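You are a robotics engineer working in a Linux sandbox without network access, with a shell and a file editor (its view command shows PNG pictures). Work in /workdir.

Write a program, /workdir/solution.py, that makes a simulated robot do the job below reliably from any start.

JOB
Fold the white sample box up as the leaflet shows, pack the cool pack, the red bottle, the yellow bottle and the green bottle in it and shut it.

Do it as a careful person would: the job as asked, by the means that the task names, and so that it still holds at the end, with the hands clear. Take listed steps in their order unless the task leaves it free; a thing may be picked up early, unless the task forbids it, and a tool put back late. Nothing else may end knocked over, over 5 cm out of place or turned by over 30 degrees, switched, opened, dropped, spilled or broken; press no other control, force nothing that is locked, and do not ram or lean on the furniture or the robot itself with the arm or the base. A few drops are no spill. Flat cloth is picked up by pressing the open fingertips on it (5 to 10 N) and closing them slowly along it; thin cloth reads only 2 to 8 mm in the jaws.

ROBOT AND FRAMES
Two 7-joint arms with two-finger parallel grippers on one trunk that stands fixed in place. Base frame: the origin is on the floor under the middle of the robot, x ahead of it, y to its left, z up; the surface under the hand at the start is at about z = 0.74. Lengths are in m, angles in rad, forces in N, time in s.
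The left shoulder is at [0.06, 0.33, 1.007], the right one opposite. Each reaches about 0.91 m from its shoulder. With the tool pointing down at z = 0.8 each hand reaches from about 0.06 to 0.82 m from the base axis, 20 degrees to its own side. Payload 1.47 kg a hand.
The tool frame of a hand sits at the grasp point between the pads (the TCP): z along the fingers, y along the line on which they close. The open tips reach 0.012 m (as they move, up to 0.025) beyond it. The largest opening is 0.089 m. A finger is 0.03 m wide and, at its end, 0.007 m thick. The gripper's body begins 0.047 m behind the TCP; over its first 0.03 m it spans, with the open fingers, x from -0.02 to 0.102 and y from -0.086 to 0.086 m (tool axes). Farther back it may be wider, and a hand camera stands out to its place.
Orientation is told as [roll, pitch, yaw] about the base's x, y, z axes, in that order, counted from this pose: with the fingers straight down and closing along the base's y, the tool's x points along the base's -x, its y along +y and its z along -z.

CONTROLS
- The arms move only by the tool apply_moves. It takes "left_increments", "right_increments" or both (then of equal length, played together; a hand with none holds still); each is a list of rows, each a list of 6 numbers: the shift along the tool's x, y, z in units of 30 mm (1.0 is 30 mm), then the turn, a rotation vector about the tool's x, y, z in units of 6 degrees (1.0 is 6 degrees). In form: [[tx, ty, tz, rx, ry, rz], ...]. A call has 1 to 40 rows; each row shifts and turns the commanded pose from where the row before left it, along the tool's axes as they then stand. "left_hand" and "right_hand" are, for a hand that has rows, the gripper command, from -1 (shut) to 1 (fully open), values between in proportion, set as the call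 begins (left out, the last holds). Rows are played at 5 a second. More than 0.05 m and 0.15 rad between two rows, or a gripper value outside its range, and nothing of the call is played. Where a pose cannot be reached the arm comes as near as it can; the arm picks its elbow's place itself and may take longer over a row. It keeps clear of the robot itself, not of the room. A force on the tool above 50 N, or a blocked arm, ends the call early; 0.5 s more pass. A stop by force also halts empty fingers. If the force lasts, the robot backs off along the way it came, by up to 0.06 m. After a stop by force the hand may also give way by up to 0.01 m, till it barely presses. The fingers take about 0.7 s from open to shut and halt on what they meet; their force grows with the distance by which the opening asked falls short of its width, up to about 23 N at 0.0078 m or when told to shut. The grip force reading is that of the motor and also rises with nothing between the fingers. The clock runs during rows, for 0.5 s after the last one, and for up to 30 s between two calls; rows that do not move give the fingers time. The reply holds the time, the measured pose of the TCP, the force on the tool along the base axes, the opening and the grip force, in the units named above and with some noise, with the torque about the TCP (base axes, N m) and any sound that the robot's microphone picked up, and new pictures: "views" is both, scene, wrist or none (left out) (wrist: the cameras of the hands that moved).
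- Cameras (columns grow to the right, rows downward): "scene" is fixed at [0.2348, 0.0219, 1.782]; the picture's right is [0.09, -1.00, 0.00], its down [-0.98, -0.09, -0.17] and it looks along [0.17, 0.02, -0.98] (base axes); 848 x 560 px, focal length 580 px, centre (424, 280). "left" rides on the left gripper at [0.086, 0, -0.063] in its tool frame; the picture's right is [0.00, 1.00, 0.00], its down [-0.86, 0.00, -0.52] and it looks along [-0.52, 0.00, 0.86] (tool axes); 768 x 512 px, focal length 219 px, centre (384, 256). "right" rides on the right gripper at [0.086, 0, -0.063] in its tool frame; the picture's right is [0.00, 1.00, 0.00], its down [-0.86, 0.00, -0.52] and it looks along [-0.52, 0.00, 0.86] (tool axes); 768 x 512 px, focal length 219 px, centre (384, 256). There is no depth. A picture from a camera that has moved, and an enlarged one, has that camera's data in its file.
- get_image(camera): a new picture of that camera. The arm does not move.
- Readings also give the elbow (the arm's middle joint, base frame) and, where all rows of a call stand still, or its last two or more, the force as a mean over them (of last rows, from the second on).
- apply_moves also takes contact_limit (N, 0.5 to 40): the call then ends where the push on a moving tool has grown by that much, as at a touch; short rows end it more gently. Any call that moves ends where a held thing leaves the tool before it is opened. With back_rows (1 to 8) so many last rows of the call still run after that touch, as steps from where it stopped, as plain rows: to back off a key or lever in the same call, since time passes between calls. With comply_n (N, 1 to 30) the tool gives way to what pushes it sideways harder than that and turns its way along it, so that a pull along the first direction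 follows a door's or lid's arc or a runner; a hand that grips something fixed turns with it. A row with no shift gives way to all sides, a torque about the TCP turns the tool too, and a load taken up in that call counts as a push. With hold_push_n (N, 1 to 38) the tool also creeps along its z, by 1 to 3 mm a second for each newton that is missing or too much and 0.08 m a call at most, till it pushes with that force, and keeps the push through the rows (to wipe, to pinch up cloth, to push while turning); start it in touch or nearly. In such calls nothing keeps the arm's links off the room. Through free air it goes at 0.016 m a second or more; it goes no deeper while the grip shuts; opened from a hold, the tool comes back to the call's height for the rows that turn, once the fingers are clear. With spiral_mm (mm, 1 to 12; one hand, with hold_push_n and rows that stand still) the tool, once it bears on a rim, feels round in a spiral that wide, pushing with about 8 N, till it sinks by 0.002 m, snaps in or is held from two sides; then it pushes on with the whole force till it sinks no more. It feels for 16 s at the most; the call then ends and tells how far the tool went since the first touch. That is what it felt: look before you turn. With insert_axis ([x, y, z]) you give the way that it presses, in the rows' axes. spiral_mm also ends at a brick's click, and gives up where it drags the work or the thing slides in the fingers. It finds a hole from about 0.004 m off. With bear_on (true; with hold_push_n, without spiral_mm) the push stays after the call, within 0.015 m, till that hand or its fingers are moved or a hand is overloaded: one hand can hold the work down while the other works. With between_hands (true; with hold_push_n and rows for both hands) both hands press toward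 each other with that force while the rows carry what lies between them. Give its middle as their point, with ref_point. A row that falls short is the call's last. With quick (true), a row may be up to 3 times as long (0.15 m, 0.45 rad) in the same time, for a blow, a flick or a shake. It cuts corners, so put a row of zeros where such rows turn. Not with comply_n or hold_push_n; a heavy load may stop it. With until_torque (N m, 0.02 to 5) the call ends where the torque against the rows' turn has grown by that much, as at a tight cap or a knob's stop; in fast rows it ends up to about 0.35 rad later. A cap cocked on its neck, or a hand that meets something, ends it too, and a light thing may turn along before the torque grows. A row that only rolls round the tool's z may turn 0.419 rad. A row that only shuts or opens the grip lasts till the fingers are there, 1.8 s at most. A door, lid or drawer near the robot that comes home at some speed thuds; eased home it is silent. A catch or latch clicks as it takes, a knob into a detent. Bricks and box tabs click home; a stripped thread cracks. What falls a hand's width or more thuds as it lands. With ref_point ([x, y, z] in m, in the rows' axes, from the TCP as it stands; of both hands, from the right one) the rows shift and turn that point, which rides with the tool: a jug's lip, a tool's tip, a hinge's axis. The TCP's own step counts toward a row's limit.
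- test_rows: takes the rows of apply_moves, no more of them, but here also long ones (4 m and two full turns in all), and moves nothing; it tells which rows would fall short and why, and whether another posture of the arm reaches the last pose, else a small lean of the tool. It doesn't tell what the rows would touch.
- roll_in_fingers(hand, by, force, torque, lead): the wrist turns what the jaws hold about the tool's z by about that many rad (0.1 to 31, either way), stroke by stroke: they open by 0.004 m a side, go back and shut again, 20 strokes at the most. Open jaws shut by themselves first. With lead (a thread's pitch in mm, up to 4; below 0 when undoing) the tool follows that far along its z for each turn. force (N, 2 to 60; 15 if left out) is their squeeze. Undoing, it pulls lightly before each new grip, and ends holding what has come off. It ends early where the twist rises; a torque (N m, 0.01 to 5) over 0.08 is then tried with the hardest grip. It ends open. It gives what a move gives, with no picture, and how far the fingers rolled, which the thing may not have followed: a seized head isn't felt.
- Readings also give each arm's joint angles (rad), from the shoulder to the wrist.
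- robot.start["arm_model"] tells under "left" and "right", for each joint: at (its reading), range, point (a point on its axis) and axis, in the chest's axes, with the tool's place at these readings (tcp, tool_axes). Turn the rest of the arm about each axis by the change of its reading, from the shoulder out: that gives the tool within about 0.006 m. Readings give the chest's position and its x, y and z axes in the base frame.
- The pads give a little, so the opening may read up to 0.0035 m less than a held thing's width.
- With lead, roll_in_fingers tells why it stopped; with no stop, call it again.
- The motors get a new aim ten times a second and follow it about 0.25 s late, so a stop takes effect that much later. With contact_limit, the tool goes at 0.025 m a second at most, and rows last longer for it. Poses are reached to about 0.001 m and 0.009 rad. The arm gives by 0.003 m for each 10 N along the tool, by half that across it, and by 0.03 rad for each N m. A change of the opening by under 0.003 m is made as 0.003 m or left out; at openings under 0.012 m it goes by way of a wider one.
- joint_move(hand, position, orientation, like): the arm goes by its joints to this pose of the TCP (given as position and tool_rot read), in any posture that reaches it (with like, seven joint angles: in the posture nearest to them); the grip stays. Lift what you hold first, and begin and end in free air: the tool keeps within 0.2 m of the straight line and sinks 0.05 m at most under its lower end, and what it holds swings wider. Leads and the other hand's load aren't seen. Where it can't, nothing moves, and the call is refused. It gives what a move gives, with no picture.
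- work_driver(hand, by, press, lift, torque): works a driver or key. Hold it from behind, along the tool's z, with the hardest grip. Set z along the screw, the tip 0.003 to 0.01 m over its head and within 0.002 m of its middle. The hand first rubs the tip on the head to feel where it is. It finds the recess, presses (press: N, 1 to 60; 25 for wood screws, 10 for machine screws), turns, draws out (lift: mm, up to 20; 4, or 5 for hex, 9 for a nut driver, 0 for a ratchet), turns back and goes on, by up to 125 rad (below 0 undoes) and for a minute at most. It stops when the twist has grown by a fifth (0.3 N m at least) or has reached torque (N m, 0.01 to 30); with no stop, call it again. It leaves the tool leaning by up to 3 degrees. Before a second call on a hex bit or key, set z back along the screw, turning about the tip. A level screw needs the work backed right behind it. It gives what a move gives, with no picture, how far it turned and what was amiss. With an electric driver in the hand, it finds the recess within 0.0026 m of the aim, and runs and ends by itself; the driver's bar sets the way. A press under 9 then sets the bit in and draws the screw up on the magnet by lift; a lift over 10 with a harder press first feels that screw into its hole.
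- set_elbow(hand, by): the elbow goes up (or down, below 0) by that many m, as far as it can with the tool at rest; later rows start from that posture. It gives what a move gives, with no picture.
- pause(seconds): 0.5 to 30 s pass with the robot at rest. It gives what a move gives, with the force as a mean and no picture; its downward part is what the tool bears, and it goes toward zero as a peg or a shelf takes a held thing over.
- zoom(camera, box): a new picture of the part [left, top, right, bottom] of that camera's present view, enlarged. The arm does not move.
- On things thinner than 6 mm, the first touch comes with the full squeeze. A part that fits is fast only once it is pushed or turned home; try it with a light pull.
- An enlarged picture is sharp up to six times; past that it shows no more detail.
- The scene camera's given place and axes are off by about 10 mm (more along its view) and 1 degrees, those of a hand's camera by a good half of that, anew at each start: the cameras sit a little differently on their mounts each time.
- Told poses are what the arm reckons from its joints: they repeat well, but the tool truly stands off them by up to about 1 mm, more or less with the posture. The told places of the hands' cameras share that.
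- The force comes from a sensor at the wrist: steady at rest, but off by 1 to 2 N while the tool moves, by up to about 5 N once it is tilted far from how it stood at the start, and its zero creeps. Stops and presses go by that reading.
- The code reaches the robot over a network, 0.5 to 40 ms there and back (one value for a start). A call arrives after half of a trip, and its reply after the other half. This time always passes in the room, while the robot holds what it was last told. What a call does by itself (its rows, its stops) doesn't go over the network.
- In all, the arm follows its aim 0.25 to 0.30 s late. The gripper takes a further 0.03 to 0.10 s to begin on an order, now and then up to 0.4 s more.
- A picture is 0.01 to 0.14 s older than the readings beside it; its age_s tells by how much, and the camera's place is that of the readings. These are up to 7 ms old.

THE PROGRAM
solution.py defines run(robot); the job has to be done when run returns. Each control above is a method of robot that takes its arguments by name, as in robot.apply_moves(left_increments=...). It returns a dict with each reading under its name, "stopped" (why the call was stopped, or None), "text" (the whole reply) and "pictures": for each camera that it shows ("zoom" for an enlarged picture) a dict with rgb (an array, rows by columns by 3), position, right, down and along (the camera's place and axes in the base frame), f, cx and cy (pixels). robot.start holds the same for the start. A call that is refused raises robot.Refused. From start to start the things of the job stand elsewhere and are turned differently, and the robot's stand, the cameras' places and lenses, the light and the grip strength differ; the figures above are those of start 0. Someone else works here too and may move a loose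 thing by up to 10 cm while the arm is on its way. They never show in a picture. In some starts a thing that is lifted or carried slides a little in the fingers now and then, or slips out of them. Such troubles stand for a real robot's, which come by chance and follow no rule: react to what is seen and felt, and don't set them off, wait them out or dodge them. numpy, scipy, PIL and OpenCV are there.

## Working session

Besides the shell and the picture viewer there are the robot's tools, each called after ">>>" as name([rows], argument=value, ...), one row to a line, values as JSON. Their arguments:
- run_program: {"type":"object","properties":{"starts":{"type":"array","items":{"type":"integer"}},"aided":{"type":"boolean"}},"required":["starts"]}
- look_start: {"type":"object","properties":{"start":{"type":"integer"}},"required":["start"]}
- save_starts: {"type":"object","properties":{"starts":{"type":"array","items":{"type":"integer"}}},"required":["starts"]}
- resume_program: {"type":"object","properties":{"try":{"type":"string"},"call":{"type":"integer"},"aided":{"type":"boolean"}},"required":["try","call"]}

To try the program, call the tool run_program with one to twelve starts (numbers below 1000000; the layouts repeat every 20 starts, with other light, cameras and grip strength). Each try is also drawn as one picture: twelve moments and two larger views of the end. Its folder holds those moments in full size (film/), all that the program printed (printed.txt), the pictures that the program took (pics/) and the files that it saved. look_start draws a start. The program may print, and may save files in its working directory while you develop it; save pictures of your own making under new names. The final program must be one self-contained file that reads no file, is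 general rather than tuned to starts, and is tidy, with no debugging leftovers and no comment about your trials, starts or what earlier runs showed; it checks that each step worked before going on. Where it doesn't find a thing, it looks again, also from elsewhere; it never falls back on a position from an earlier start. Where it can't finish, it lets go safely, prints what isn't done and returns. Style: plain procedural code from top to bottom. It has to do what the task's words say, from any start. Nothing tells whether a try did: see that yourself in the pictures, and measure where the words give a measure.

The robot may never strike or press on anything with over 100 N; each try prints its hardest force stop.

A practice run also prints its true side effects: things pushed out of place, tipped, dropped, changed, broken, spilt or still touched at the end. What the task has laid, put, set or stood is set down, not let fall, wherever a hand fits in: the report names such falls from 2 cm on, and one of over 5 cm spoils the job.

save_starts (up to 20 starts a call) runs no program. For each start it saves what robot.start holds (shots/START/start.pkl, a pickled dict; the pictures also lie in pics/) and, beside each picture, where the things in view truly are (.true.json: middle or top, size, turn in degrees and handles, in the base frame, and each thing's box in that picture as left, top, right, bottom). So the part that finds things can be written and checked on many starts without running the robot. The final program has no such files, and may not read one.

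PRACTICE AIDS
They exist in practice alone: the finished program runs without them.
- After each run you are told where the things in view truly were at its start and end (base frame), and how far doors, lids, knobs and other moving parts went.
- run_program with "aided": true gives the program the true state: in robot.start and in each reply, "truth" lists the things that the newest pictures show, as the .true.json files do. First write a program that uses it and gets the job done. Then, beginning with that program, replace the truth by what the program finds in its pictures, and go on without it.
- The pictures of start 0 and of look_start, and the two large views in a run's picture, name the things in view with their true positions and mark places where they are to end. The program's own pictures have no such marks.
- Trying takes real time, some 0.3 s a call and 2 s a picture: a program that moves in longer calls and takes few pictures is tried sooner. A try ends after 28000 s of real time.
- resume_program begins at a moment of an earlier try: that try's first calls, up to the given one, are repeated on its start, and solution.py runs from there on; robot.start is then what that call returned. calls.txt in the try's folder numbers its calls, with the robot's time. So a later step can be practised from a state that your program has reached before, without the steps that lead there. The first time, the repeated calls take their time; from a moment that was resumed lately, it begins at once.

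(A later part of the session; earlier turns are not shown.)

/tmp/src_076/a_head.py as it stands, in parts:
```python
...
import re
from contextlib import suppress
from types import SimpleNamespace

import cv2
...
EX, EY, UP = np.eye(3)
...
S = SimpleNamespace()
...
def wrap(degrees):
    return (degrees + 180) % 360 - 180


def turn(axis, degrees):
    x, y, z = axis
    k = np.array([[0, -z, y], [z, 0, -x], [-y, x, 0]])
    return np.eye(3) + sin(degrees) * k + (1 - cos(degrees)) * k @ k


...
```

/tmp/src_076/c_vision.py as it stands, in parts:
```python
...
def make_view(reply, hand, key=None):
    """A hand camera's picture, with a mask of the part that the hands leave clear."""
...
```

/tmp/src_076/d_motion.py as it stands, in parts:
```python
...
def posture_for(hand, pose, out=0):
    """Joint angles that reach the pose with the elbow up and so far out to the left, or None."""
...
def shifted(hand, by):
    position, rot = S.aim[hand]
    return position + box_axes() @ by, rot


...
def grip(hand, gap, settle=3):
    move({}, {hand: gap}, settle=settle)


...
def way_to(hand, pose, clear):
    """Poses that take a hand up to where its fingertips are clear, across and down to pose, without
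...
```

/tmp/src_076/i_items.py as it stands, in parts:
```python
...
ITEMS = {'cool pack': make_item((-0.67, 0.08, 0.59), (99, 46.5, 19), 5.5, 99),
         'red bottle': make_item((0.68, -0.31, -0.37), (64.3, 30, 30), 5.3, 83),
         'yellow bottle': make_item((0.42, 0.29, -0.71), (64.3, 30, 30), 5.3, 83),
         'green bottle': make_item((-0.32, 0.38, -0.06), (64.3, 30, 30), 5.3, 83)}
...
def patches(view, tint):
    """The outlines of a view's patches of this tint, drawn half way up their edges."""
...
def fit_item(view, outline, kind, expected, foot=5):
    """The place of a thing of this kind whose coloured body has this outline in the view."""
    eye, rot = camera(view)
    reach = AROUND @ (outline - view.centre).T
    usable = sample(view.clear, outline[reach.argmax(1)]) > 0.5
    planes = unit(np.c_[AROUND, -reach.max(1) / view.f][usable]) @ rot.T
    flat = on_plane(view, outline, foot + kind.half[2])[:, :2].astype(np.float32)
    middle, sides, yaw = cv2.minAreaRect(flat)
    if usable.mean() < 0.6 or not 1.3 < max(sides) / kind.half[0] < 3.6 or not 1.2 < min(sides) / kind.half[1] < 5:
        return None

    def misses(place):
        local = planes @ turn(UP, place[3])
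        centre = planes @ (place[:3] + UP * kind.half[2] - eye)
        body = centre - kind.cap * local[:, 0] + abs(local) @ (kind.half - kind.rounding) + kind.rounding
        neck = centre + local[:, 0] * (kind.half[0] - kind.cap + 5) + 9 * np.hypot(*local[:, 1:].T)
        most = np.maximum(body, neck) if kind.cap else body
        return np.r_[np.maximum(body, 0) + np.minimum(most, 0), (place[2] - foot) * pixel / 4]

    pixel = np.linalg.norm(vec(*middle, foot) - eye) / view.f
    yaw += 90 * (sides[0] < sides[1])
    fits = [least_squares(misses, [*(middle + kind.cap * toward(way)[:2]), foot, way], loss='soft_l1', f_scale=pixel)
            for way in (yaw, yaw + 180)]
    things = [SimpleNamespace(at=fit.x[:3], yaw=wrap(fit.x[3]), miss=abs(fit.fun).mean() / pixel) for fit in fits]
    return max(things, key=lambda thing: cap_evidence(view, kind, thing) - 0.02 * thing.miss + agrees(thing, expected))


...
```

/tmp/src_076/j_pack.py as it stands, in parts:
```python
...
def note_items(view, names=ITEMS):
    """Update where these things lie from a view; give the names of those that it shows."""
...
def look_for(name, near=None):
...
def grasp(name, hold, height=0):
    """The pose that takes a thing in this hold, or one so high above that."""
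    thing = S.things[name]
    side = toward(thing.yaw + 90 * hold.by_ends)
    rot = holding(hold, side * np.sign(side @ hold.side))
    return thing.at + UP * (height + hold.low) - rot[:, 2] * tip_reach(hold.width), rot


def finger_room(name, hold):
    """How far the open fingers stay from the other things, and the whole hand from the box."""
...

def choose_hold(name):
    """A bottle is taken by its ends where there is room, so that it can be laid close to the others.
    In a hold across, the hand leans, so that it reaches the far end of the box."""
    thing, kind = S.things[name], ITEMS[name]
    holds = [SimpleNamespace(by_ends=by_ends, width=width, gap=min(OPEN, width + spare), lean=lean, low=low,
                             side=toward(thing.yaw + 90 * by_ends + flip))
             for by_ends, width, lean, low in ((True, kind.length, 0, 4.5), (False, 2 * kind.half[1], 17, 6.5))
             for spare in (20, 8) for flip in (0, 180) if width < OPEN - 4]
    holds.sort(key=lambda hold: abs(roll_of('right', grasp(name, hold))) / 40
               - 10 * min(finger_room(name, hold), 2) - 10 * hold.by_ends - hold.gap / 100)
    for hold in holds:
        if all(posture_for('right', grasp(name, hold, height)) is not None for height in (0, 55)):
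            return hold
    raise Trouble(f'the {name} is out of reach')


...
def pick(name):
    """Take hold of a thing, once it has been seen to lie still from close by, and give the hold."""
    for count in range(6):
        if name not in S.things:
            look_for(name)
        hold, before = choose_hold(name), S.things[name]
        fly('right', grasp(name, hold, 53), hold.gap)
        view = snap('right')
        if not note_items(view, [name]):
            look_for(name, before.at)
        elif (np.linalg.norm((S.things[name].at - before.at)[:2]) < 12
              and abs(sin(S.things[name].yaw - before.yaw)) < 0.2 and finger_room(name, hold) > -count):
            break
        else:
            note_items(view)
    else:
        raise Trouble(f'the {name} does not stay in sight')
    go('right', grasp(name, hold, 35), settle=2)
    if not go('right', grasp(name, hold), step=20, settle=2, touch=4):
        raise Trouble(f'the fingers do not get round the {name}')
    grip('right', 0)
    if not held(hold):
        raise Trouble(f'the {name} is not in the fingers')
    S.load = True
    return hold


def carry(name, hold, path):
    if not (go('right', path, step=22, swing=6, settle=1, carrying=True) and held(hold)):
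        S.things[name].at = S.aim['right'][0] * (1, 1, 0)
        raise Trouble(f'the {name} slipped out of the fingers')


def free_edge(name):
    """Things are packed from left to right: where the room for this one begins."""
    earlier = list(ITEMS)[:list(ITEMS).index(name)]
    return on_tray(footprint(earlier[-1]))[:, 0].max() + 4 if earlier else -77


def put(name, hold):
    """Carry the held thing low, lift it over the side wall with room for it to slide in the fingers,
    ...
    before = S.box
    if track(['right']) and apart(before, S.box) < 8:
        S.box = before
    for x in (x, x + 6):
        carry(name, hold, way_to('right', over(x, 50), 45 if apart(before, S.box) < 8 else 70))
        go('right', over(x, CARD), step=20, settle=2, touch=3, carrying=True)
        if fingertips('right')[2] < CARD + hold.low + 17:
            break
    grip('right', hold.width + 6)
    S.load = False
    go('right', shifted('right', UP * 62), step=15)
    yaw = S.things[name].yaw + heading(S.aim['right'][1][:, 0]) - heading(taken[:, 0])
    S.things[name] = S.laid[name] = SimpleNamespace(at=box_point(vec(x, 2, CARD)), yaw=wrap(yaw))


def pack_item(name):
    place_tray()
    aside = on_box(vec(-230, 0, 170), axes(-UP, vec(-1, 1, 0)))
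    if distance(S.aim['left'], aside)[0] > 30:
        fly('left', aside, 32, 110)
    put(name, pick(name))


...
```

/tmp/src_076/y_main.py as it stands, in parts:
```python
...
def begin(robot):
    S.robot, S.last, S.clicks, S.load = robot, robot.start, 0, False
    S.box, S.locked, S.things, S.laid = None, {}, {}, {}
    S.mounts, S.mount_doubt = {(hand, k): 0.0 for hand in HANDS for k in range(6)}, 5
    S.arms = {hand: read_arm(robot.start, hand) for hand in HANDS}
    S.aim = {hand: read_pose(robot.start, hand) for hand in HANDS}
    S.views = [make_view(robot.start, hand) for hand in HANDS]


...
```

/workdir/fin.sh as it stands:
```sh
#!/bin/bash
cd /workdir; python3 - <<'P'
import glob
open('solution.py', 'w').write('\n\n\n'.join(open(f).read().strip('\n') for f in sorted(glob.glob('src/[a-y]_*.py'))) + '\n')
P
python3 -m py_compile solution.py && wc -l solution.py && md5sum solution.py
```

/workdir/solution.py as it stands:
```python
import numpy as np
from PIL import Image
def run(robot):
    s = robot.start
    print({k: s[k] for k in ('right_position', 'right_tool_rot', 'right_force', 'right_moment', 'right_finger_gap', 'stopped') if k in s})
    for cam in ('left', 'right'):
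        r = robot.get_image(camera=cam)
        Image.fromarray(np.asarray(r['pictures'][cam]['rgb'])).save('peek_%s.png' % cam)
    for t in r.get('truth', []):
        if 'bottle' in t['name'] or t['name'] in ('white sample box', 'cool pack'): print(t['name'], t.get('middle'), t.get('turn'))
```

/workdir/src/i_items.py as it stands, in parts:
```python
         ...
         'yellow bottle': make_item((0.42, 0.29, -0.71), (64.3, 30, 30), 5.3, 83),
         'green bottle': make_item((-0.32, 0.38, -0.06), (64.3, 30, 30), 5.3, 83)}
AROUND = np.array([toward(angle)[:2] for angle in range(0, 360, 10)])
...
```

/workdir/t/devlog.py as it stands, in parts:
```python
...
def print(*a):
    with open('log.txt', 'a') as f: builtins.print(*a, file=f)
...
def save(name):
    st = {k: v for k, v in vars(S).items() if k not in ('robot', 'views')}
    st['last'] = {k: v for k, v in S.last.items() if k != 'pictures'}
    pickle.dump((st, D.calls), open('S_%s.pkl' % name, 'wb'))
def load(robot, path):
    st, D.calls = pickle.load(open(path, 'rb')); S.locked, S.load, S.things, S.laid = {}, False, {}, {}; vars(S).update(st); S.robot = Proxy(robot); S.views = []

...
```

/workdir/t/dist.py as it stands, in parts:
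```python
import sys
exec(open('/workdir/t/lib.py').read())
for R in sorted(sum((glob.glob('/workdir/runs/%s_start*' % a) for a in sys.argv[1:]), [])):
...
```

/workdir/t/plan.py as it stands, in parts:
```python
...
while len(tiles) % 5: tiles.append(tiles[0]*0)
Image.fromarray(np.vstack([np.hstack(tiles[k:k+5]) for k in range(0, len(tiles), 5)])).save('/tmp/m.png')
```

```bash
cd /workdir && cat t/lib.py && cat t/*.py | grep -n "def stages" -A45 | head -90; cat mk.sh; sed -n 1,75p src/c_vision.py
```

```text
import glob, json, pickle, time, numpy as np
from PIL import Image
exec(''.join(open(f).read() for f in sorted(glob.glob('/workdir/src/[a-y]_*.py'))))
np.set_printoptions(precision=2, suppress=True, linewidth=170)
def reset():
    S.table = 740.0; S.mounts = {(h, k): 0.0 for h in HANDS for k in range(6)}; S.mount_doubt = 5
reset()
def truth(n):
    T = {}
    for c in ('scene', 'left', 'right'):
        for t in json.load(open(f'/workdir/shots/{n}/pics/000_{c}.true.json'))['things']: T[t['name']] = t
    return T
def start(n): return pickle.load(open(f'/workdir/shots/{n}/start.pkl', 'rb'))
def draw(view, box, name, k=2, crop=True):
    im = cv2.resize(view.rgb, None, fx=k, fy=k, interpolation=cv2.INTER_CUBIC)
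    m = cv2.resize(view.clear, None, fx=k, fy=k) < 0.5
    im[m] = im[m]*[0.6, 0.6, 0.6]+[60, 0, 60]
    mounts = box if ('left', 0) in box else None
    idx, found, across, w = match_edges(view, box, mounts, 2)
    px = project(view, placed_rims(box)[0][idx], mounts)
    for p, f, a, s in zip(px, found, across, w):
        ok = s > 0.3 and abs((p-f) @ a) < 1
        cv2.circle(im, tuple(int(v) for v in ((p*k-0.5)*16).round()), 18, (0, 200, 0) if ok else (255, 0, 0), -1, cv2.LINE_AA, 4)
    if crop and len(px):
        c = (px.min(0)+px.max(0))/2*k; r = max((px.max(0)-px.min(0))*[1, 1.5])*k/2+30
        Image.fromarray(im).crop((c[0]-r, c[1]-r/1.5, c[0]+r, c[1]+r/1.5)).save(name)
    else: Image.fromarray(im).save(name)
_d = open('/workdir/t/devlog.py').read()
exec(_d[_d.index("TN = {"):_d.index("def report")])
def rec(run, n):
    """view(s) saved at call n of a run"""
    d = pickle.load(open(f'{run}/v{n:03d}.pkl', 'rb')); out = {}
    if run not in rec.idx: rec.idx[run] = {(tuple(np.round(j['position'], 4)), round(j['age_s'], 3), round(j['f'])): f for f in glob.glob(run+'/pics/*.json') if 'true' not in f for j in [json.load(open(f))]}
    for k, p in d['pics'].items():
        if k == 'scene': continue
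        f = rec.idx[run].get((tuple(np.round(p['position'], 4)), round(p['age_s'], 3), round(p['f'])))
        if f is None: f = min(rec.idx[run].items(), key=lambda kv: np.linalg.norm(np.array(kv[0][0])-p['position'])+abs(kv[0][1]-p['age_s'])*1e-2+abs(kv[0][2]-p['f']))[1]
        p['rgb'] = np.array(Image.open(f[:-4]+'png').convert('RGB'))
        v = make_view({**d['reply'], 'pictures': {k: p}}, k); v.d = d; v.n = n; v.file = f[:-4]+'png'
        v.T = {t['name'].replace('white sample ', ''): t for t in d['reply'].get('truth') or []}; v.true = true_box(v.T); out[k] = v
    return list(out.values())
rec.idx = {}
def recs(run): return [v for f in sorted(glob.glob(run+'/v*.pkl')) for v in rec(run, int(f.split('/v')[-1][:-4]))]
def err(b, t): return np.r_[vec(b['x']-t['x'], b['y']-t['y'], 0) @ turn(UP, t['yaw'])[:, :2], wrap(b['yaw']-t['yaw'])]
53:def stages(robot, steps, frm=None, upto=None):
54-    """frm: 'runs/046_start6:cal'"""
55-    names = [n for n, _ in steps]
56-    if frm:
57-        d, n = frm.split(':'); load(robot, '/workdir/runs/%s/S_%s.pkl' % (d, n)); steps = steps[names.index(n)+1:]
58-    else: begin(Proxy(robot))
59-    try:
60-        for n, f in steps:
61-            f(); report(n); save(n)
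62-            if n == upto: break
63-    except Exception:
64-        print(traceback.format_exc()[-700:]); builtins.print('FAILED in', n, D.calls, traceback.format_exc().splitlines()[-1]); snap('left'); snap('right'); report('failed')
65-
66-def trace(name, kw, r):
67-    import sys
68-    fr = sys._getframe(2); st = []
69-    while fr and len(st) < 3:
70-        if fr.f_code.co_name not in ('move', 'go', 'grip', 'snap', '<listcomp>', '<lambda>', 'stages', 'run', 'work'): st.append('%s:%d' % (fr.f_code.co_name, fr.f_lineno))
71-        fr = fr.f_back
72-        if fr and fr.f_code.co_name == 'stages': break
73-    s = '%d %s' % (D.calls, '<'.join(st))
74-    if 'time' in r:
75-        keep = S.last; S.last = r
76-        if getattr(S, 'box', None):
77-            for h in HANDS:
78-                if h+'_increments' in kw or kw.get('hand') == h or max(map(abs, r[h+'_force'])) > 3:
79-                    s += ' | %s%s tip%s F%s g%.1f' % (h[0].upper(), len(kw.get(h+'_increments', [])), fingertips(h), force(h), opening(h))
80-        S.last = keep
81-        if r.get('stopped'): s += ' STOP'
82-        extra = [l for l in r.get('text', '').splitlines() if 'short' in l or 'reach' in l]
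83-        if extra: s += ' SHORT %s %s %s' % (extra, np.round(r['left_joint angles'], 2).tolist(), np.round(r['right_joint angles'], 2).tolist())
84-    elif r.get('truth') and getattr(S, 'box', None):
85-        t = true_box(D.fresh)
86-        if t: s += ' %s true %s %.1f ' % (kw.get('camera'), vec(t['x']-S.box['x'], t['y']-S.box['y'], 0) @ box_axes()[:, :2], wrap(t['yaw']-S.box['yaw'])) + ' '.join('%s %.0f' % (short(k), t[k]) for k in PANELS if abs(t.get(k, 0)) > 2)
87-    open('trace.txt', 'a').write(s+'\n')
88-
89-def peek(tag='', cams=('scene',)):
90-    if not D.peek: return
91-    T = {}
92-    for c in cams: S.robot.get_image(camera=c); T.update(D.fresh)
93-    t = true_box(T) or {}
94-    print(tag, ' '.join('%s%s F%s' % (h[0].upper(), fingertips(h), force(h)) for h in HANDS if h in D.peek),
95-          vec(t['x']-S.box['x'], t['y']-S.box['y'], 0) @ box_axes()[:, :2] if t else '', ' '.join('%s %.0f' % (short(k), T['box '+TN.get(k, k)]['now']) for k in D.show if 'box '+TN.get(k, k) in T))
96-D.peek = ('right',); D.show = list(PANELS)[1:]
97-
98-def report_item(name):
#!/bin/bash
cd /workdir; cat src/[a-y]_*.py t/devlog.py "$@" > solution.py; python3 -m py_compile solution.py && wc -l solution.py
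# ---------------------------------------------------------------- pictures

def camera(view, mounts=None):
    """Place and axes of a view's camera, corrected for how it truly sits on its mount."""
    error = [(mounts or S.mounts)[view.hand, k] for k in range(6)]
    return (view.position + view.axes @ error[:3],
            view.axes @ Rotation.from_rotvec(np.radians(error[3:])).as_matrix())


def project(view, points, mounts=None):
    eye, rot = camera(view, mounts)
    local = (points - eye) @ rot
    return view.centre + view.f * local[..., :2] / np.maximum(local[..., 2:], 1)


def on_plane(view, pixels, height):
    eye, rot = camera(view)
    rays = np.concatenate([(pixels - view.centre) / view.f, np.ones_like(pixels[..., :1])], -1) @ rot.T
    return eye + rays * (height - eye[2]) / np.minimum(rays[..., 2:], -1e-3)


def sample(image, pixels):
    """The image at these pixels, 0 outside it."""
    pixels = np.asarray(pixels, np.float32) - 0.5
    grid = pixels.reshape(len(pixels), -1, 2)
    return cv2.remap(image, grid, None, cv2.INTER_LINEAR).reshape(pixels.shape[:-1] + image.shape[2:])


def hand_balls(reply, hand):
    """Balls (middle, radius) that together cover a hand and its wrist."""
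    gap = 1000 * reply[hand + '_finger_gap']
    tip = tip_reach(gap)
    balls = [((x, s * (gap / 2 + 5), tip - back), 10)
             for s in (-1, 1) for x in (-11, 0, 11) for back in range(4, 50, 9)]
    balls += [((0, s * (gap / 2 + 10 + share * (36 - gap / 2)), tip - 48 - 20 * share), 19)
              for s in (-1, 1) for share in (0, 0.5, 1)]
    balls += [((0, y, -70), 30) for y in (-40, -20, 0, 20, 40)]
    balls += [((x, 0, z), 50) for x, z in ((0, -100), (55, -100), (0, -150), (0, -200), (0, -250))]
    position, rot = read_pose(reply, hand)
    return [(position + rot @ middle, radius) for middle, radius in balls]


def make_view(reply, hand, key=None):
    """A hand camera's picture, with a mask of the part that the hands leave clear."""
    picture = reply['pictures'][key or hand]
    rgb = np.asarray(picture['rgb'])
    position, rot = read_pose(reply, hand)
    view = SimpleNamespace(
        hand=hand, rgb=rgb, f=picture['f'], centre=vec(picture['cx'], picture['cy']),
        position=position + rot @ CAMERA,
        axes=np.stack([picture['right'], picture['down'], picture['along']], 1),
        light=np.log(cv2.GaussianBlur(rgb.astype(np.float32), (0, 0), 0.6) + 25))
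    eye, rot = camera(view)
    rows, columns = np.mgrid[2:rgb.shape[0]:4, 2:rgb.shape[1]:4]
    rays = unit(np.dstack([columns - view.centre[0], rows - view.centre[1], np.full(rows.shape, view.f)]))
    clear = rays[..., 1] < 0.78 * rays[..., 2]
    for owner in HANDS:
        for middle, radius in hand_balls(reply, owner)[:-5 if owner == hand else None]:
            way = (middle - eye) @ rot
            clear &= rays @ way < np.sqrt(max(way @ way - (radius + S.mount_doubt) ** 2, 0))
    clear[[0, -1]] = clear[:, [0, -1]] = False
    view.clear = cv2.resize(clear.astype(np.float32), rgb.shape[1::-1])
    return view


# ---------------------------------------------------------------- finding the box

def rims_in_view(view, box, mounts=None):
    """The rim points that a view shows, and for each the way in the picture across its edge and
    whether the dark cut face shows on that side."""
    point, along, out, face = placed_rims(box)
    eye, _ = camera(view, mounts)
    sight = unit(eye - point)
    pixel = project(view, point, mounts)
    across = unit(project(view, point + along, mounts) - pixel + 1e-9)[:, ::-1] * (1, -1)
```

```bash
cd /workdir && cat runs/076_start218/pics/430_right.json; cat >> t/lib.py <<'P'

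def picview(path, gap=88.8):
    j = json.load(open(path[:-3]+'json')); hand = 'left' if 'left' in path else 'right'
    A = np.stack([j['right'], j['down'], j['along']], 1)
    C = np.array([[0, 1, 0], [-0.857, 0, -0.515], [-0.515, 0, 0.857]]).T
    rot = Rotation.from_matrix(A @ C.T).as_matrix()
    pos = np.array(j['position']) - rot @ CAMERA / 1000
    r = {h+'_position': [0, 2, 2] for h in HANDS}; r.update({h+'_tool_rot': [0, 0, 0] for h in HANDS}); r.update({h+'_finger_gap': gap/1000 for h in HANDS})
    r[hand+'_position'] = pos; r[hand+'_tool_rot'] = Rotation.from_matrix(rot @ TOOL_DOWN).as_euler('xyz')
    j['rgb'] = np.array(Image.open(path).convert('RGB')); r['pictures'] = {hand: j}
    return make_view(r, hand)
P
cat > /tmp/a.py <<'P'
exec(open('/workdir/t/lib.py').read())
S.mount_doubt=2
for n in (424, 430, 434, 438):
    v = picview('/workdir/runs/076_start218/pics/%d_right.png' % n)
    for name in ITEMS:
        kind = ITEMS[name]
        outs = list(patches(v, kind.tint))
        th = [fit_item(v, o, kind, None) for o in outs]
        print(n, name, [(o.min(0).round(), o.max(0).round(), t and (t.at, round(t.yaw), round(t.miss, 2))) for o, t in zip(outs, th)][:4] if name[0]=='g' else [t and (t.at, round(t.yaw), round(t.miss, 2)) for t in th])
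v = picview('/workdir/runs/076_start218/pics/430_right.png')
print(np.median(v.rgb[v.clear>.5],0), v.rgb[235:300:5, 345], v.rgb[235:300:5, 330])
im = v.rgb.copy()
im = cv2.resize(im, None, fx=4, fy=4, interpolation=cv2.INTER_CUBIC)
for o in patches(v, ITEMS['green bottle'].tint): cv2.polylines(im, [(o*4).astype(np.int32)], True, (255,0,255), 1)
Image.fromarray(im[600:1400, 1100:2100]).save('/tmp/m.png')
P
python3 /tmp/a.py
```

```text
{"position": [0.3979, 0.2611, 0.8783], "right": [0.9977, -0.0672, 0.003], "down": [-0.0589, -0.8529, 0.5188], "along": [-0.0323, -0.5178, -0.8549], "f": 219.0, "cx": 384.0, "cy": 256.0, "age_s": 0.042}424 cool pack [(array([402.35, 303.48,  -0.52]), -4, np.float64(0.24)), (array([401.4 , 304.81,  -5.18]), -4, np.float64(0.38))]
424 red bottle [(array([401.65, 260.01,   4.53]), -7, np.float64(0.37)), (array([400.74, 261.64,   0.71]), -5, np.float64(0.23))]
424 yellow bottle [(array([399.56, 229.23,   4.01]), -3, np.float64(0.54)), (array([398.39, 227.61,  -1.34]), -5, np.float64(0.36))]
424 green bottle [(array([430., 148.]), array([467., 224.]), (array([395.42, 174.72,  -8.99]), -4, np.float64(0.67))), (array([430., 150.]), array([467., 224.]), (array([395.42, 174.72,  -8.99]), -4, np.float64(0.67)))]
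430 cool pack [None, None, None, None, None, None, None]
430 red bottle [(array([397.17, 261.52,  -0.87]), -7, np.float64(0.43)), (array([396.52, 262.23,  -2.66]), -6, np.float64(0.28)), None]
430 yellow bottle [(array([394.45, 227.97,  -2.2 ]), -5, np.float64(0.63)), (array([394.39, 227.81,  -2.56]), -5, np.float64(0.57))]
430 green bottle [(array([318., 246.]), array([422., 291.]), (array([391.35, 171.18,  -9.58]), -4, np.float64(1.62))), (array([318., 250.]), array([421., 291.]), (array([391.06, 168.41, -12.67]), -4, np.float64(2.21)))]
434 cool pack [(array([399.81, 308.21,  -6.21]), -4, np.float64(0.42)), (array([399.86, 307.91,  -5.58]), -4, np.float64(0.4))]
434 red bottle [(array([397.73, 262.57,  -0.53]), -5, np.float64(0.22)), (array([397.68, 265.04,  -5.82]), -6, np.float64(0.44))]
434 yellow bottle [None, None, None, None, (array([395.67, 230.21,   7.15]), -4, np.float64(0.63)), None, None, None, None, None, None, None, None, None, (array([396.01, 230.83,   1.35]), -4, np.float64(0.54))]
434 green bottle [(array([351., 174.]), array([405., 219.]), (array([394.36, 179.38,  -4.82]), -3, np.float64(0.26))), (array([351., 174.]), array([405., 219.]), (array([394.64, 179.42,  -5.87]), -3, np.float64(0.22)))]
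438 cool pack [None, None, None, None, None, None, None, None, None, None]
438 red bottle [(array([396.11, 261.93,  -2.42]), -6, np.float64(0.32)), (array([396.04, 262.05,  -2.61]), -6, np.float64(0.28))]
438 yellow bottle [(array([393.59, 227.68,  -2.12]), -5, np.float64(0.99)), (array([393.71, 227.11,  -3.02]), -5, np.float64(0.72))]
438 green bottle [(array([316., 250.]), array([420., 293.]), (array([390.3 , 169.4 , -10.01]), -4, np.float64(1.79))), (array([317., 254.]), array([418., 292.]), (array([390.32, 166.69, -13.63]), -4, np.float64(2.36))), (array([358., 290.]), array([386., 292.]), None)]
[109.  98.  87.] [[ 29  27  23]
 [ 36  45  33]
 [ 41  48  36]
 [ 39  50  34]
 [ 31  55  28]
 [ 33  64  32]
 [ 30  59  33]
 [129 123 117]
 [128 122 116]
 [ 99  94  89]
 [129 129 119]
 [ 42  65  40]
 [ 26  28  23]] [[82 85 84]
 [39 48 36]
 [41 50 37]
 [38 49 35]
 [32 53 29]
 [34 63 34]
 [31 66 36]
 [36 64 40]
 [34 67 39]
 [35 71 42]
 [37 71 43]
 [41 64 40]
 [32 32 27]]
```

View /tmp/m.png

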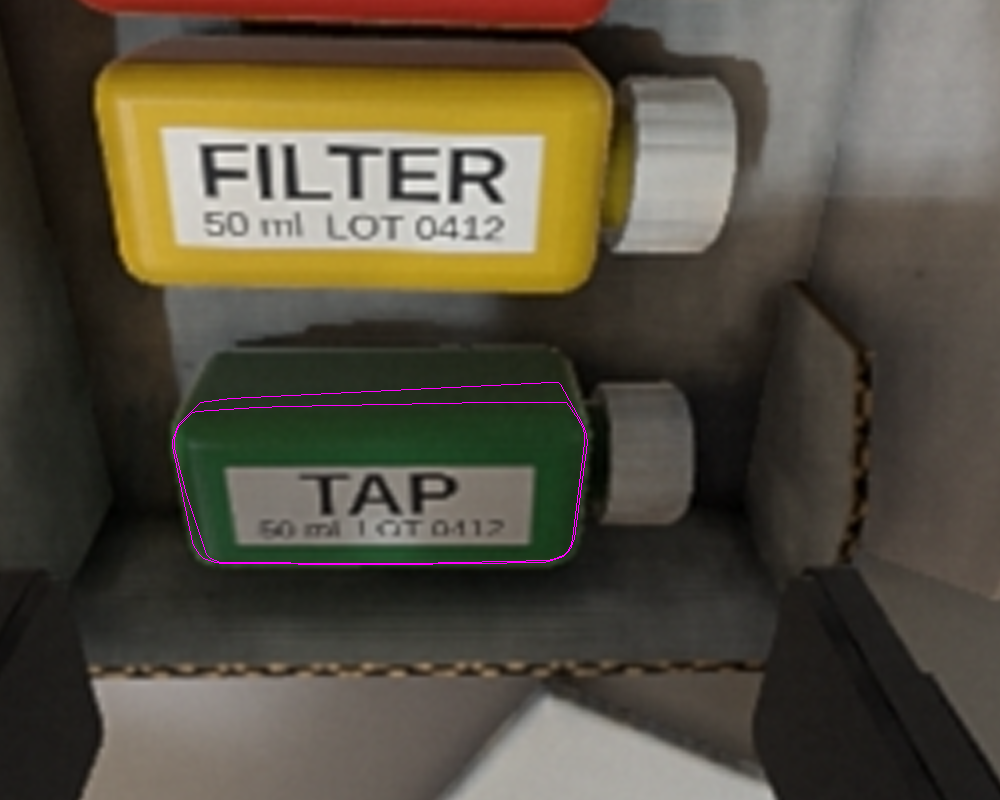

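```bash
cd /workdir && python3 - <<'P'
f='src/i_items.py'; s=open(f).read()
a="""    things = [SimpleNamespace(at=fit.x[:3], yaw=wrap(fit.x[3]), miss=abs(fit.fun).mean() / pixel) for fit in fits]
"""
b="""    things = [SimpleNamespace(at=fit.x[:3], yaw=wrap(fit.x[3]), miss=abs(fit.fun).mean() / max(pixel, 1.2))
              for fit in fits]
"""
assert a in s; open(f,'w').write(s.replace(a,b))
f='src/j_pack.py'; s=open(f).read()
def sub(a,b):
    global s
    assert s.count(a)==1, a
    s=s.replace(a,b)
sub('''def choose_hold(name):
''','''def reachable(name, hold):
    return all(posture_for('right', grasp(name, hold, height)) is not None for height in (0, 55))


def choose_hold(name):
''')
sub('''        if all(posture_for('right', grasp(name, hold, height)) is not None for height in (0, 55)):
''','''        if reachable(name, hold):
''')
sub('''        if not note_items(view, [name]):
            look_for(name, before.at)
''','''        if not note_items(view, [name]) and count % 3 < 2:
            look_for(name, before.at)
''')
sub('''    S.load = True
    return hold
''','''    S.load = True
    S.spots.insert(0, S.things[name].at)
    return hold
''')
sub('''def free_edge(name):
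''','''def release(hold):
    grip('right', hold.width + 6)
    S.load = False
    go('right', shifted('right', UP * 62), step=15)


def lay_aside(name, hold):
    """Lay a bottle that is held across where something lay before, turned so that it can be taken by
    its ends. False if there is no such place."""
    thing = S.things[name]
    for angle, spot in product((0, 30, -30, 60, -60, 90, -90), S.spots):
        S.things[name] = SimpleNamespace(at=spot, yaw=wrap(thing.yaw + angle))
        turned = SimpleNamespace(**{**vars(hold), 'side': turn(UP, angle) @ hold.side})
        if finger_room(name, turned) > 4 and reachable(name, turned):
            next_hold = choose_hold(name)
            if next_hold.by_ends and finger_room(name, next_hold) > 6:
                carry(name, hold, way_to('right', grasp(name, turned, 35), 62))
                go('right', grasp(name, turned, -2), step=20, settle=2, touch=3, carrying=True)
                release(hold)
                return True
    S.things[name] = thing
    return False


def free_edge(name):
''')
sub('''    grip('right', hold.width + 6)
    S.load = False
    go('right', shifted('right', UP * 62), step=15)
    yaw =''','''    release(hold)
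    yaw =''')
sub('''    put(name, pick(name))
''','''    hold = pick(name)
    if ITEMS[name].cap and not hold.by_ends and lay_aside(name, hold):
        hold = pick(name)
    put(name, hold)
''')
open(f,'w').write(s)
f='src/a_head.py'; s=open(f).read()
sub('from contextlib import suppress\n','from contextlib import suppress\nfrom itertools import product\n')
open(f,'w').write(s)
f='src/y_main.py'; s=open(f).read()
sub("S.box, S.locked, S.things, S.laid = None, {}, {}, {}","S.box, S.locked, S.things, S.laid, S.spots = None, {}, {}, {}, []")
open(f,'w').write(s)
P
EXTRA=t/nopeek.py ./go.sh -
```

```text
2004 solution.py
```

>>> run_program(starts=[218], aided=true)

```text
start 218: the program ran to its end; ended at 812 s after 424 calls; force stops 0; side effects: none; picture: runs/078_start218/film.png
truly, at the start (base frame, m): white sample box middle [0.363, 0.334, 0.741], turned -66.0 degrees; cool pack middle [0.506, -0.062, 0.758], turned -34.0 degrees; white sample box inside top [0.364, 0.335, 0.743], turned -66.0 degrees; red bottle middle [0.379, -0.049, 0.763], turned -34.0 degrees; yellow bottle middle [0.412, 0.001, 0.763], turned -34.0 degrees; green bottle middle [0.446, 0.051, 0.763], turned -34.0 degrees; white sample board middle [0.457, -0.029, 0.744], turned -34.0 degrees; box leaflet middle [0.78, 0.051, 0.873], turned -103.0 degrees; white sample box back wall middle [0.446, 0.371, 0.741], turned to -0.0 degrees (shut 90.0, open 0.0); white sample box left side middle [0.316, 0.443, 0.741], turned to 0.0 degrees (shut 90.0, open 0.0); white sample box left back ear middle [0.398, 0.479, 0.741], turned to 0.0 degrees (shut 90.0, open 0.0); white sample box front wall middle [0.28, 0.298, 0.741], turned to -0.0 degrees (shut 90.0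, open 0.0); white sample box left front ear middle [0.231, 0.405, 0.741], turned to -0.0 degrees (shut 90.0, open 0.0); white sample box right side middle [0.41, 0.226, 0.741], turned to 0.0 degrees (shut 90.0, open 0.0); white sample box lid middle [0.524, 0.405, 0.741], turned to 0.0 degrees (shut 90.0, open 0.0); white sample box wall top middle [0.257, 0.288, 0.741], turned to -0.0 degrees (shut 90.0, open 0.0)
truly, at the end (base frame, m): white sample box wall top middle [0.317, 0.255, 0.785], turned to 86.7 degrees (shut 90.0, open 0.0); white sample box lid middle [0.391, 0.251, 0.785], turned to 92.3 degrees (shut 90.0, open 0.0); white sample box lid flap middle [0.326, 0.255, 0.769], turned to 87.0 degrees (shut 90.0, open 0.0); white sample box inner wall middle [0.321, 0.255, 0.764], turned to 92.3 degrees (shut 90.0, open 0.0); white sample box front wall middle [0.314, 0.255, 0.763], turned to 89.3 degrees (shut 90.0, open 0.0); white sample box right lid wing middle [0.383, 0.159, 0.769], turned to 87.3 degrees (shut 90.0, open 0.0); white sample box right side middle [0.378, 0.155, 0.763], turned to 89.2 degrees (shut 90.0, open 0.0); white sample box left lid wing middle [0.393, 0.344, 0.769], turned to 87.2 degrees (shut 90.0, open 0.0); white sample box left side middle [0.389, 0.348, 0.763], turned to 89.0 degrees (shut 90.0, open 0.0); white sample box back wall middle [0.454, 0.248, 0.763], turned to 87.0 degrees (shut 90.0, open 0.0); white sample box left back ear middle [0.453, 0.32, 0.763], turned to 89.3 degrees (shut 90.0, open 0.0); white sample board middle [0.457, -0.029, 0.744], turned -34.0 degrees
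truly, parts that move: white sample box back wall turns from 90 (shut) to 0 (open) degrees: -0 at the start, -0.5 to 87.5 on the way, 87 at the end; white sample box left side turns from 90 (shut) to 0 (open) degrees: 0 at the start, 0 to 142.4 on the way, 89 at the end; white sample box left back ear turns from 90 (shut) to 0 (open) degrees: 0 at the start, -16.2 to 172 on the way, 89.3 at the end; white sample box front wall turns from 90 (shut) to 0 (open) degrees: -0 at the start, -0 to 91.7 on the way, 89.3 at the end; white sample box left front ear turns from 90 (shut) to 0 (open) degrees: -0 at the start, -16.3 to 168.9 on the way, 89.5 at the end; white sample box right side turns from 90 (shut) to 0 (open) degrees: 0 at the start, 0 to 140.7 on the way, 89.2 at the end; white sample box lid turns from 90 (shut) to 0 (open) degrees: 0 at the start, -0.1 to 92.3 on the way, 92.3 at the end; white sample box wall top turns from 90 (shut) to 0 (open) degrees: -0 at the start, -0 to 97.9 on the way, 86.7 at the end
```

```bash
cd /workdir/runs/078_start218 && cut -c1-230 log.txt | tail -22; grep -n -E "pick|lay_aside|put|release" trace.txt | tail -42 | cut -c1-150
```

```text
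[126] t232 fears box 417 278 -68.1 seen 0.89 err [ 0.2 -0.4] 0.1 ls 66/66 lfe 87/87 lbe -4/-4 rs 64/65 rfe 87/87
   [180] HEARD click, click
[181] t336 front box 415 278 -67.7 seen 0.83 err [-1.1  1.6] -0.0 front 90/89 top 84/80 inner 95/99 ls 89/88 lfe 90/90 lbe -4/-4 rs 89/90 rfe 90/90
[229] t422 ears box 395 250 -92.7 seen 0.92 err [0.1 0.1] 0.0 front 90/89 top 84/86 inner 95/93 ls 89/89 lfe 90/90 lbe 90/90 rs 89/89 rfe 90/90 rbe 90/90
[275] t532 wings box 390 251 -93.7 seen 0.82 err [ 0.3 -0.1] 0.3 front 90/? top 84/87 inner 95/? back 37/? flap 55/? ls 89/89 lfe 90/90 lbe 85/90 lw 50/50 rs 89/89 rfe 90/90 rbe 90/90 rw 50/50
   [292] STOP stopped in row 3 (right hand): the force on the tool changed by as much as was asked; the 
[292] TROUBLE the fingers do not get round the cool pack
[302] cool pack at [285.4 112.2   8. ] -31 miss 0.06 true [285. 113.  18.] 60 tilt 0
[302] t574 NOT DONE box 391 251 -93.5 seen 0.80 err [-0.1  0.6] 0.5 front 90/? top 84/87 inner 95/92 back 37/? flap 55/? ls 89/89 lfe 90/90 lbe 90/90 lw 50/50 rs 89/89 rfe 90/? rbe 91/90 rw 50/50
[322] cool pack at [-53.9   3.    3. ] -90 miss 0.17 true [-54.   3.  13.] -0 tilt 0
[339] red bottle at [-11.6   2.7   3. ] 88 miss 0.20 true [-11.9   2.4  18. ] 89 tilt 0
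[356] yellow bottle at [23.1  2.2  3. ] 90 miss 0.32 true [23.4  1.6 18. ] 90 tilt 0
   [365] STOP stopped in row 4 (right hand): the force on the tool changed by as much as was asked; the 
[385] green bottle at [57.5  2.2  3. ] -88 miss 0.34 true [57.1  2.  18. ] -89 tilt 0
[385] t714 packed box 391 251 -93.6 seen 0.83 err [0.2 0.4] 0.3 front 90/89 top 84/87 inner 95/92 back 37/37 flap 55/? ls 89/89 lfe 90/90 lbe 90/90 lw 50/? rs 89/89 rfe 90/90 rbe 90/90 rw 50/?
[399] t747 LID 22s m236 box 385 252 -93.0 seen 0.75 err [-0.4  0.9] 0.0 front 90/89 top 84/87 inner 95/92 back 87/? lid 69/68 flap 53/55 ls 89/? lfe 90/90 lbe 91/? lw 85/87 rs 89/89 rfe 90/90 rbe 93/? rw 87/87
   [408] STOP stopped in row 4 (left hand): the held thing left the tool; the commanded pose is now the 
   [411] STOP stopped in row 6 (left hand): the held thing left the tool; the commanded pose is now the 
   [413] STOP stopped in row 4 (left hand): the held thing left the tool; the commanded pose is now the 
[418] t802 LID 3s m287 box 384 252 -93.0 seen 0.85 err [-0.6  0.6] -0.0 front 90/89 top 84/87 inner 95/92 back 87/? lid 82/82 flap 94/91 ls 89/? lfe 90/90 lbe 91/? lw 87/87 rs 89/89 rfe 90/90 rbe 93/? rw 87/87
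[424] t812 LID 20s m316 box 384 252 -93.0 seen 0.73 err [-0.9  0.7] -0.0 front 90/89 top 84/87 inner 95/92 back 87/? lid 92/92 flap 87/87 ls 89/? lfe 90/90 lbe 90/? lw 87/87 rs 89/89 rfe 90/90 rbe 93/? rw 87/87
[424] t812 shut box 384 252 -93.0 seen 0.73 err [-0.9  0.7] -0.0 front 90/89 top 84/87 inner 95/92 back 87/? lid 92/92 flap 87/87 ls 89/? lfe 90/90 lbe 90/? lw 87/87 rs 89/89 rfe 90/90 rbe 93/? rw 87/87
334:334 put:1675<pack_item:1691<pack:1715 | R5 tip[-11.4   2.1   8.6] F[ 0.1 -0.3  0.2] g83.5
335:335 release:1625<put:1678<pack_item:1691 | R4 tip[-11.3   2.2   9.5] F[ 0.1 -0.3  0.2] g88.7
336:336 release:1627<put:1678<pack_item:1691 | R5 tip[-11.5   2.2  72. ] F[ 0.2 -0.2  0.1] g88.7
340:340 fly:596<pick:1596<pack_item:1688 | R10 tip[244.8  33.6 182. ] F[ 0.  -0.2 -0.3] g88.7
341:341 swing_to:550<fly:597<pick:1596 | R0 tip[244.6  34.  182. ] F[ 0.  -0.3  0. ] g88.7
342:342 fly:598<pick:1596<pack_item:1688 | R5 tip[244.5  33.4  67.9] F[ 0.1 -0.2  0.3] g88.7
343:343 pick:1597<pack_item:1688<pack:1715 right true [-0.1 -0.5] -0.3 back 37 ls 89 lfe 90 lbe 90 lw 50 rs 89 rfe 90 rbe 90 rw 50
344:344 pick:1607<pack_item:1688<pack:1715 | R3 tip[246.2  33.4  50.4] F[ 0.1 -0.2 -0.1] g88.7
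345:345 pick:1608<pack_item:1688<pack:1715 | R4 tip[246.5  33.9  15.2] F[ 0.2 -0.4  0.1] g88.7
346:346 pick:1610<pack_item:1688<pack:1715 | R4 tip[246.1  34.1  13.4] F[ 0.4 -0.6  1.9] g83.2
347:347 carry:1619<put:1668<pack_item:1691 | R3 tip[246.   34.   52.7] F[ 0.2 -0.3 -0.5] g83.2
348:348 carry:1619<put:1669<pack_item:1691 | R16 tip[24.   2.1 54.4] F[ 0.3 -0.4 -0.5] g83.2
349:349 track:744<put:1671<pack_item:1691 right true [-0.1 -0.6] -0.3 front 89 top 87 inner 92 back 37 ls 89 lfe 90 lbe 90 rs 89 rfe 90 rbe 90
350:350 carry:1619<put:1674<pack_item:1691 | R5 tip[24.   1.9 54.8] F[ 0.3 -0.4 -0.6] g83.2
351:351 put:1675<pack_item:1691<pack:1715 | R5 tip[23.5  2.1  8.6] F[-0.1 -0.2  1.4] g83.2
352:352 release:1625<put:1678<pack_item:1691 | R4 tip[23.4  2.1  9.9] F[ 0.2 -0.3  0.4] g88.7
353:353 release:1627<put:1678<pack_item:1691 | R5 tip[23.9  2.3 71.8] F[ 0.2 -0.6 -0.3] g88.7
357:357 fly:596<pick:1596<pack_item:1688 | R10 tip[196.4  67.7 172.5] F[ 0.2 -0.7 -0.1] g49.9
358:358 swing_to:550<fly:597<pick:1596 | R0 tip[196.2  67.4 172.1] F[ 0.5 -0.4  0. ] g49.9
359:359 fly:598<pick:1596<pack_item:1688 | R5 tip[196.   67.4  69. ] F[ 0.5 -0.4  0.2] g49.9
360:360 pick:1597<pack_item:1688<pack:1715 right true [ 0.1 -0.6] -0.3 top 87 back 37 ls 89 lw 50 rs 89 rfe 90 rbe 90 rw 50
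361:361 pick:1607<pack_item:1688<pack:1715 | R3 tip[196.6  65.8  51.9] F[ 0.3 -0.5 -0.4] g49.9
362:362 pick:1608<pack_item:1688<pack:1715 | R4 tip[196.4  66.   16.2] F[ 0.4 -0.4 -0.1] g49.9
363:363 pick:1610<pack_item:1688<pack:1715 | R4 tip[196.6  66.5  14.5] F[ 0.4 -0.6 -0. ] g29.9
364:364 carry:1619<lay_aside:1640<pack_item:1689 | R7 tip[196.5  67.1  50.4] F[ 0.6 -0.7 -0.7] g29.9
365:365 lay_aside:1641<pack_item:1689<pack:1715 | R4 tip[195.8  66.8  14.4] F[ 0.9 -1.   2.5] g29.9 STOP
366:366 release:1625<lay_aside:1642<pack_item:1689 | R4 tip[195.8  66.8  14.8] F[ 0.5 -0.6  0.1] g36.0
367:367 release:1627<lay_aside:1642<pack_item:1689 | R5 tip[196.5  67.7  77.2] F[ 0.5 -0.5 -0.3] g36.0
368:368 fly:596<pick:1596<pack_item:1690 | R15 tip[197.6  66.8 182.3] F[ 0.4 -0.6  0. ] g88.7
370:370 fly:598<pick:1596<pack_item:1690 | R5 tip[196.8  67.1  67.6] F[ 0.3 -0.3  0.3] g88.7
371:371 pick:1597<pack_item:1690<pack:1715 right true [ 0.1 -0.6] -0.3 top 87 back 37 ls 89 lw 50 rs 89 rfe 90 rbe 90 rw 50
372:372 pick:1607<pack_item:1690<pack:1715 | R3 tip[195.9  68.3  49.8] F[ 0.3 -0.2 -0.1] g88.7
373:373 pick:1608<pack_item:1690<pack:1715 | R4 tip[195.8  68.7  14.8] F[ 0.2 -0.3  0.2] g88.7
374:374 pick:1610<pack_item:1690<pack:1715 | R4 tip[195.8  69.   12.8] F[ 0.3 -0.3  0.3] g82.9
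375:375 carry:1619<put:1668<pack_item:1691 | R3 tip[195.8  69.   52.7] F[ 0.5 -0.3 -0.7] g82.9
376:376 carry:1619<put:1669<pack_item:1691 | R40 tip[109.1   3.   70.5] F[ 0.5 -0.4 -0.8] g82.9
377:377 carry:1619<put:1669<pack_item:1691 | R5 tip[57.7  2.  54.8] F[ 0.3 -0.5 -0.4] g82.9
378:378 track:744<put:1671<pack_item:1691 right true [ 0.2 -0.8] -0.1 front 89 top 87 inner 92 back 37 lfe 90 lbe 90 rs 89 rfe 90 rbe 90 rw 50
379:379 carry:1619<put:1674<pack_item:1691 | R5 tip[57.8  2.  54.8] F[ 0.4 -0.5 -0.4] g82.9
380:380 put:1675<pack_item:1691<pack:1715 | R5 tip[57.6  2.6  8. ] F[ 0.7 -0.3  0.7] g82.9
381:381 release:1625<put:1678<pack_item:1691 | R4 tip[57.6  2.6 10.3] F[ 0.4 -0.3  0.2] g88.7
382:382 release:1627<put:1678<pack_item:1691 | R5 tip[57.6  2.4 71.3] F[ 0.5 -0.5 -0.1] g88.7
```

```bash
cd /workdir && ./fin.sh && awk 'length>119' solution.py; cp -r src /tmp/src_079; cp solution.py /tmp/solution_079.py
```

```text
1872 solution.py
3187f19ee5ef0aa600a03941fdab371b  solution.py
```

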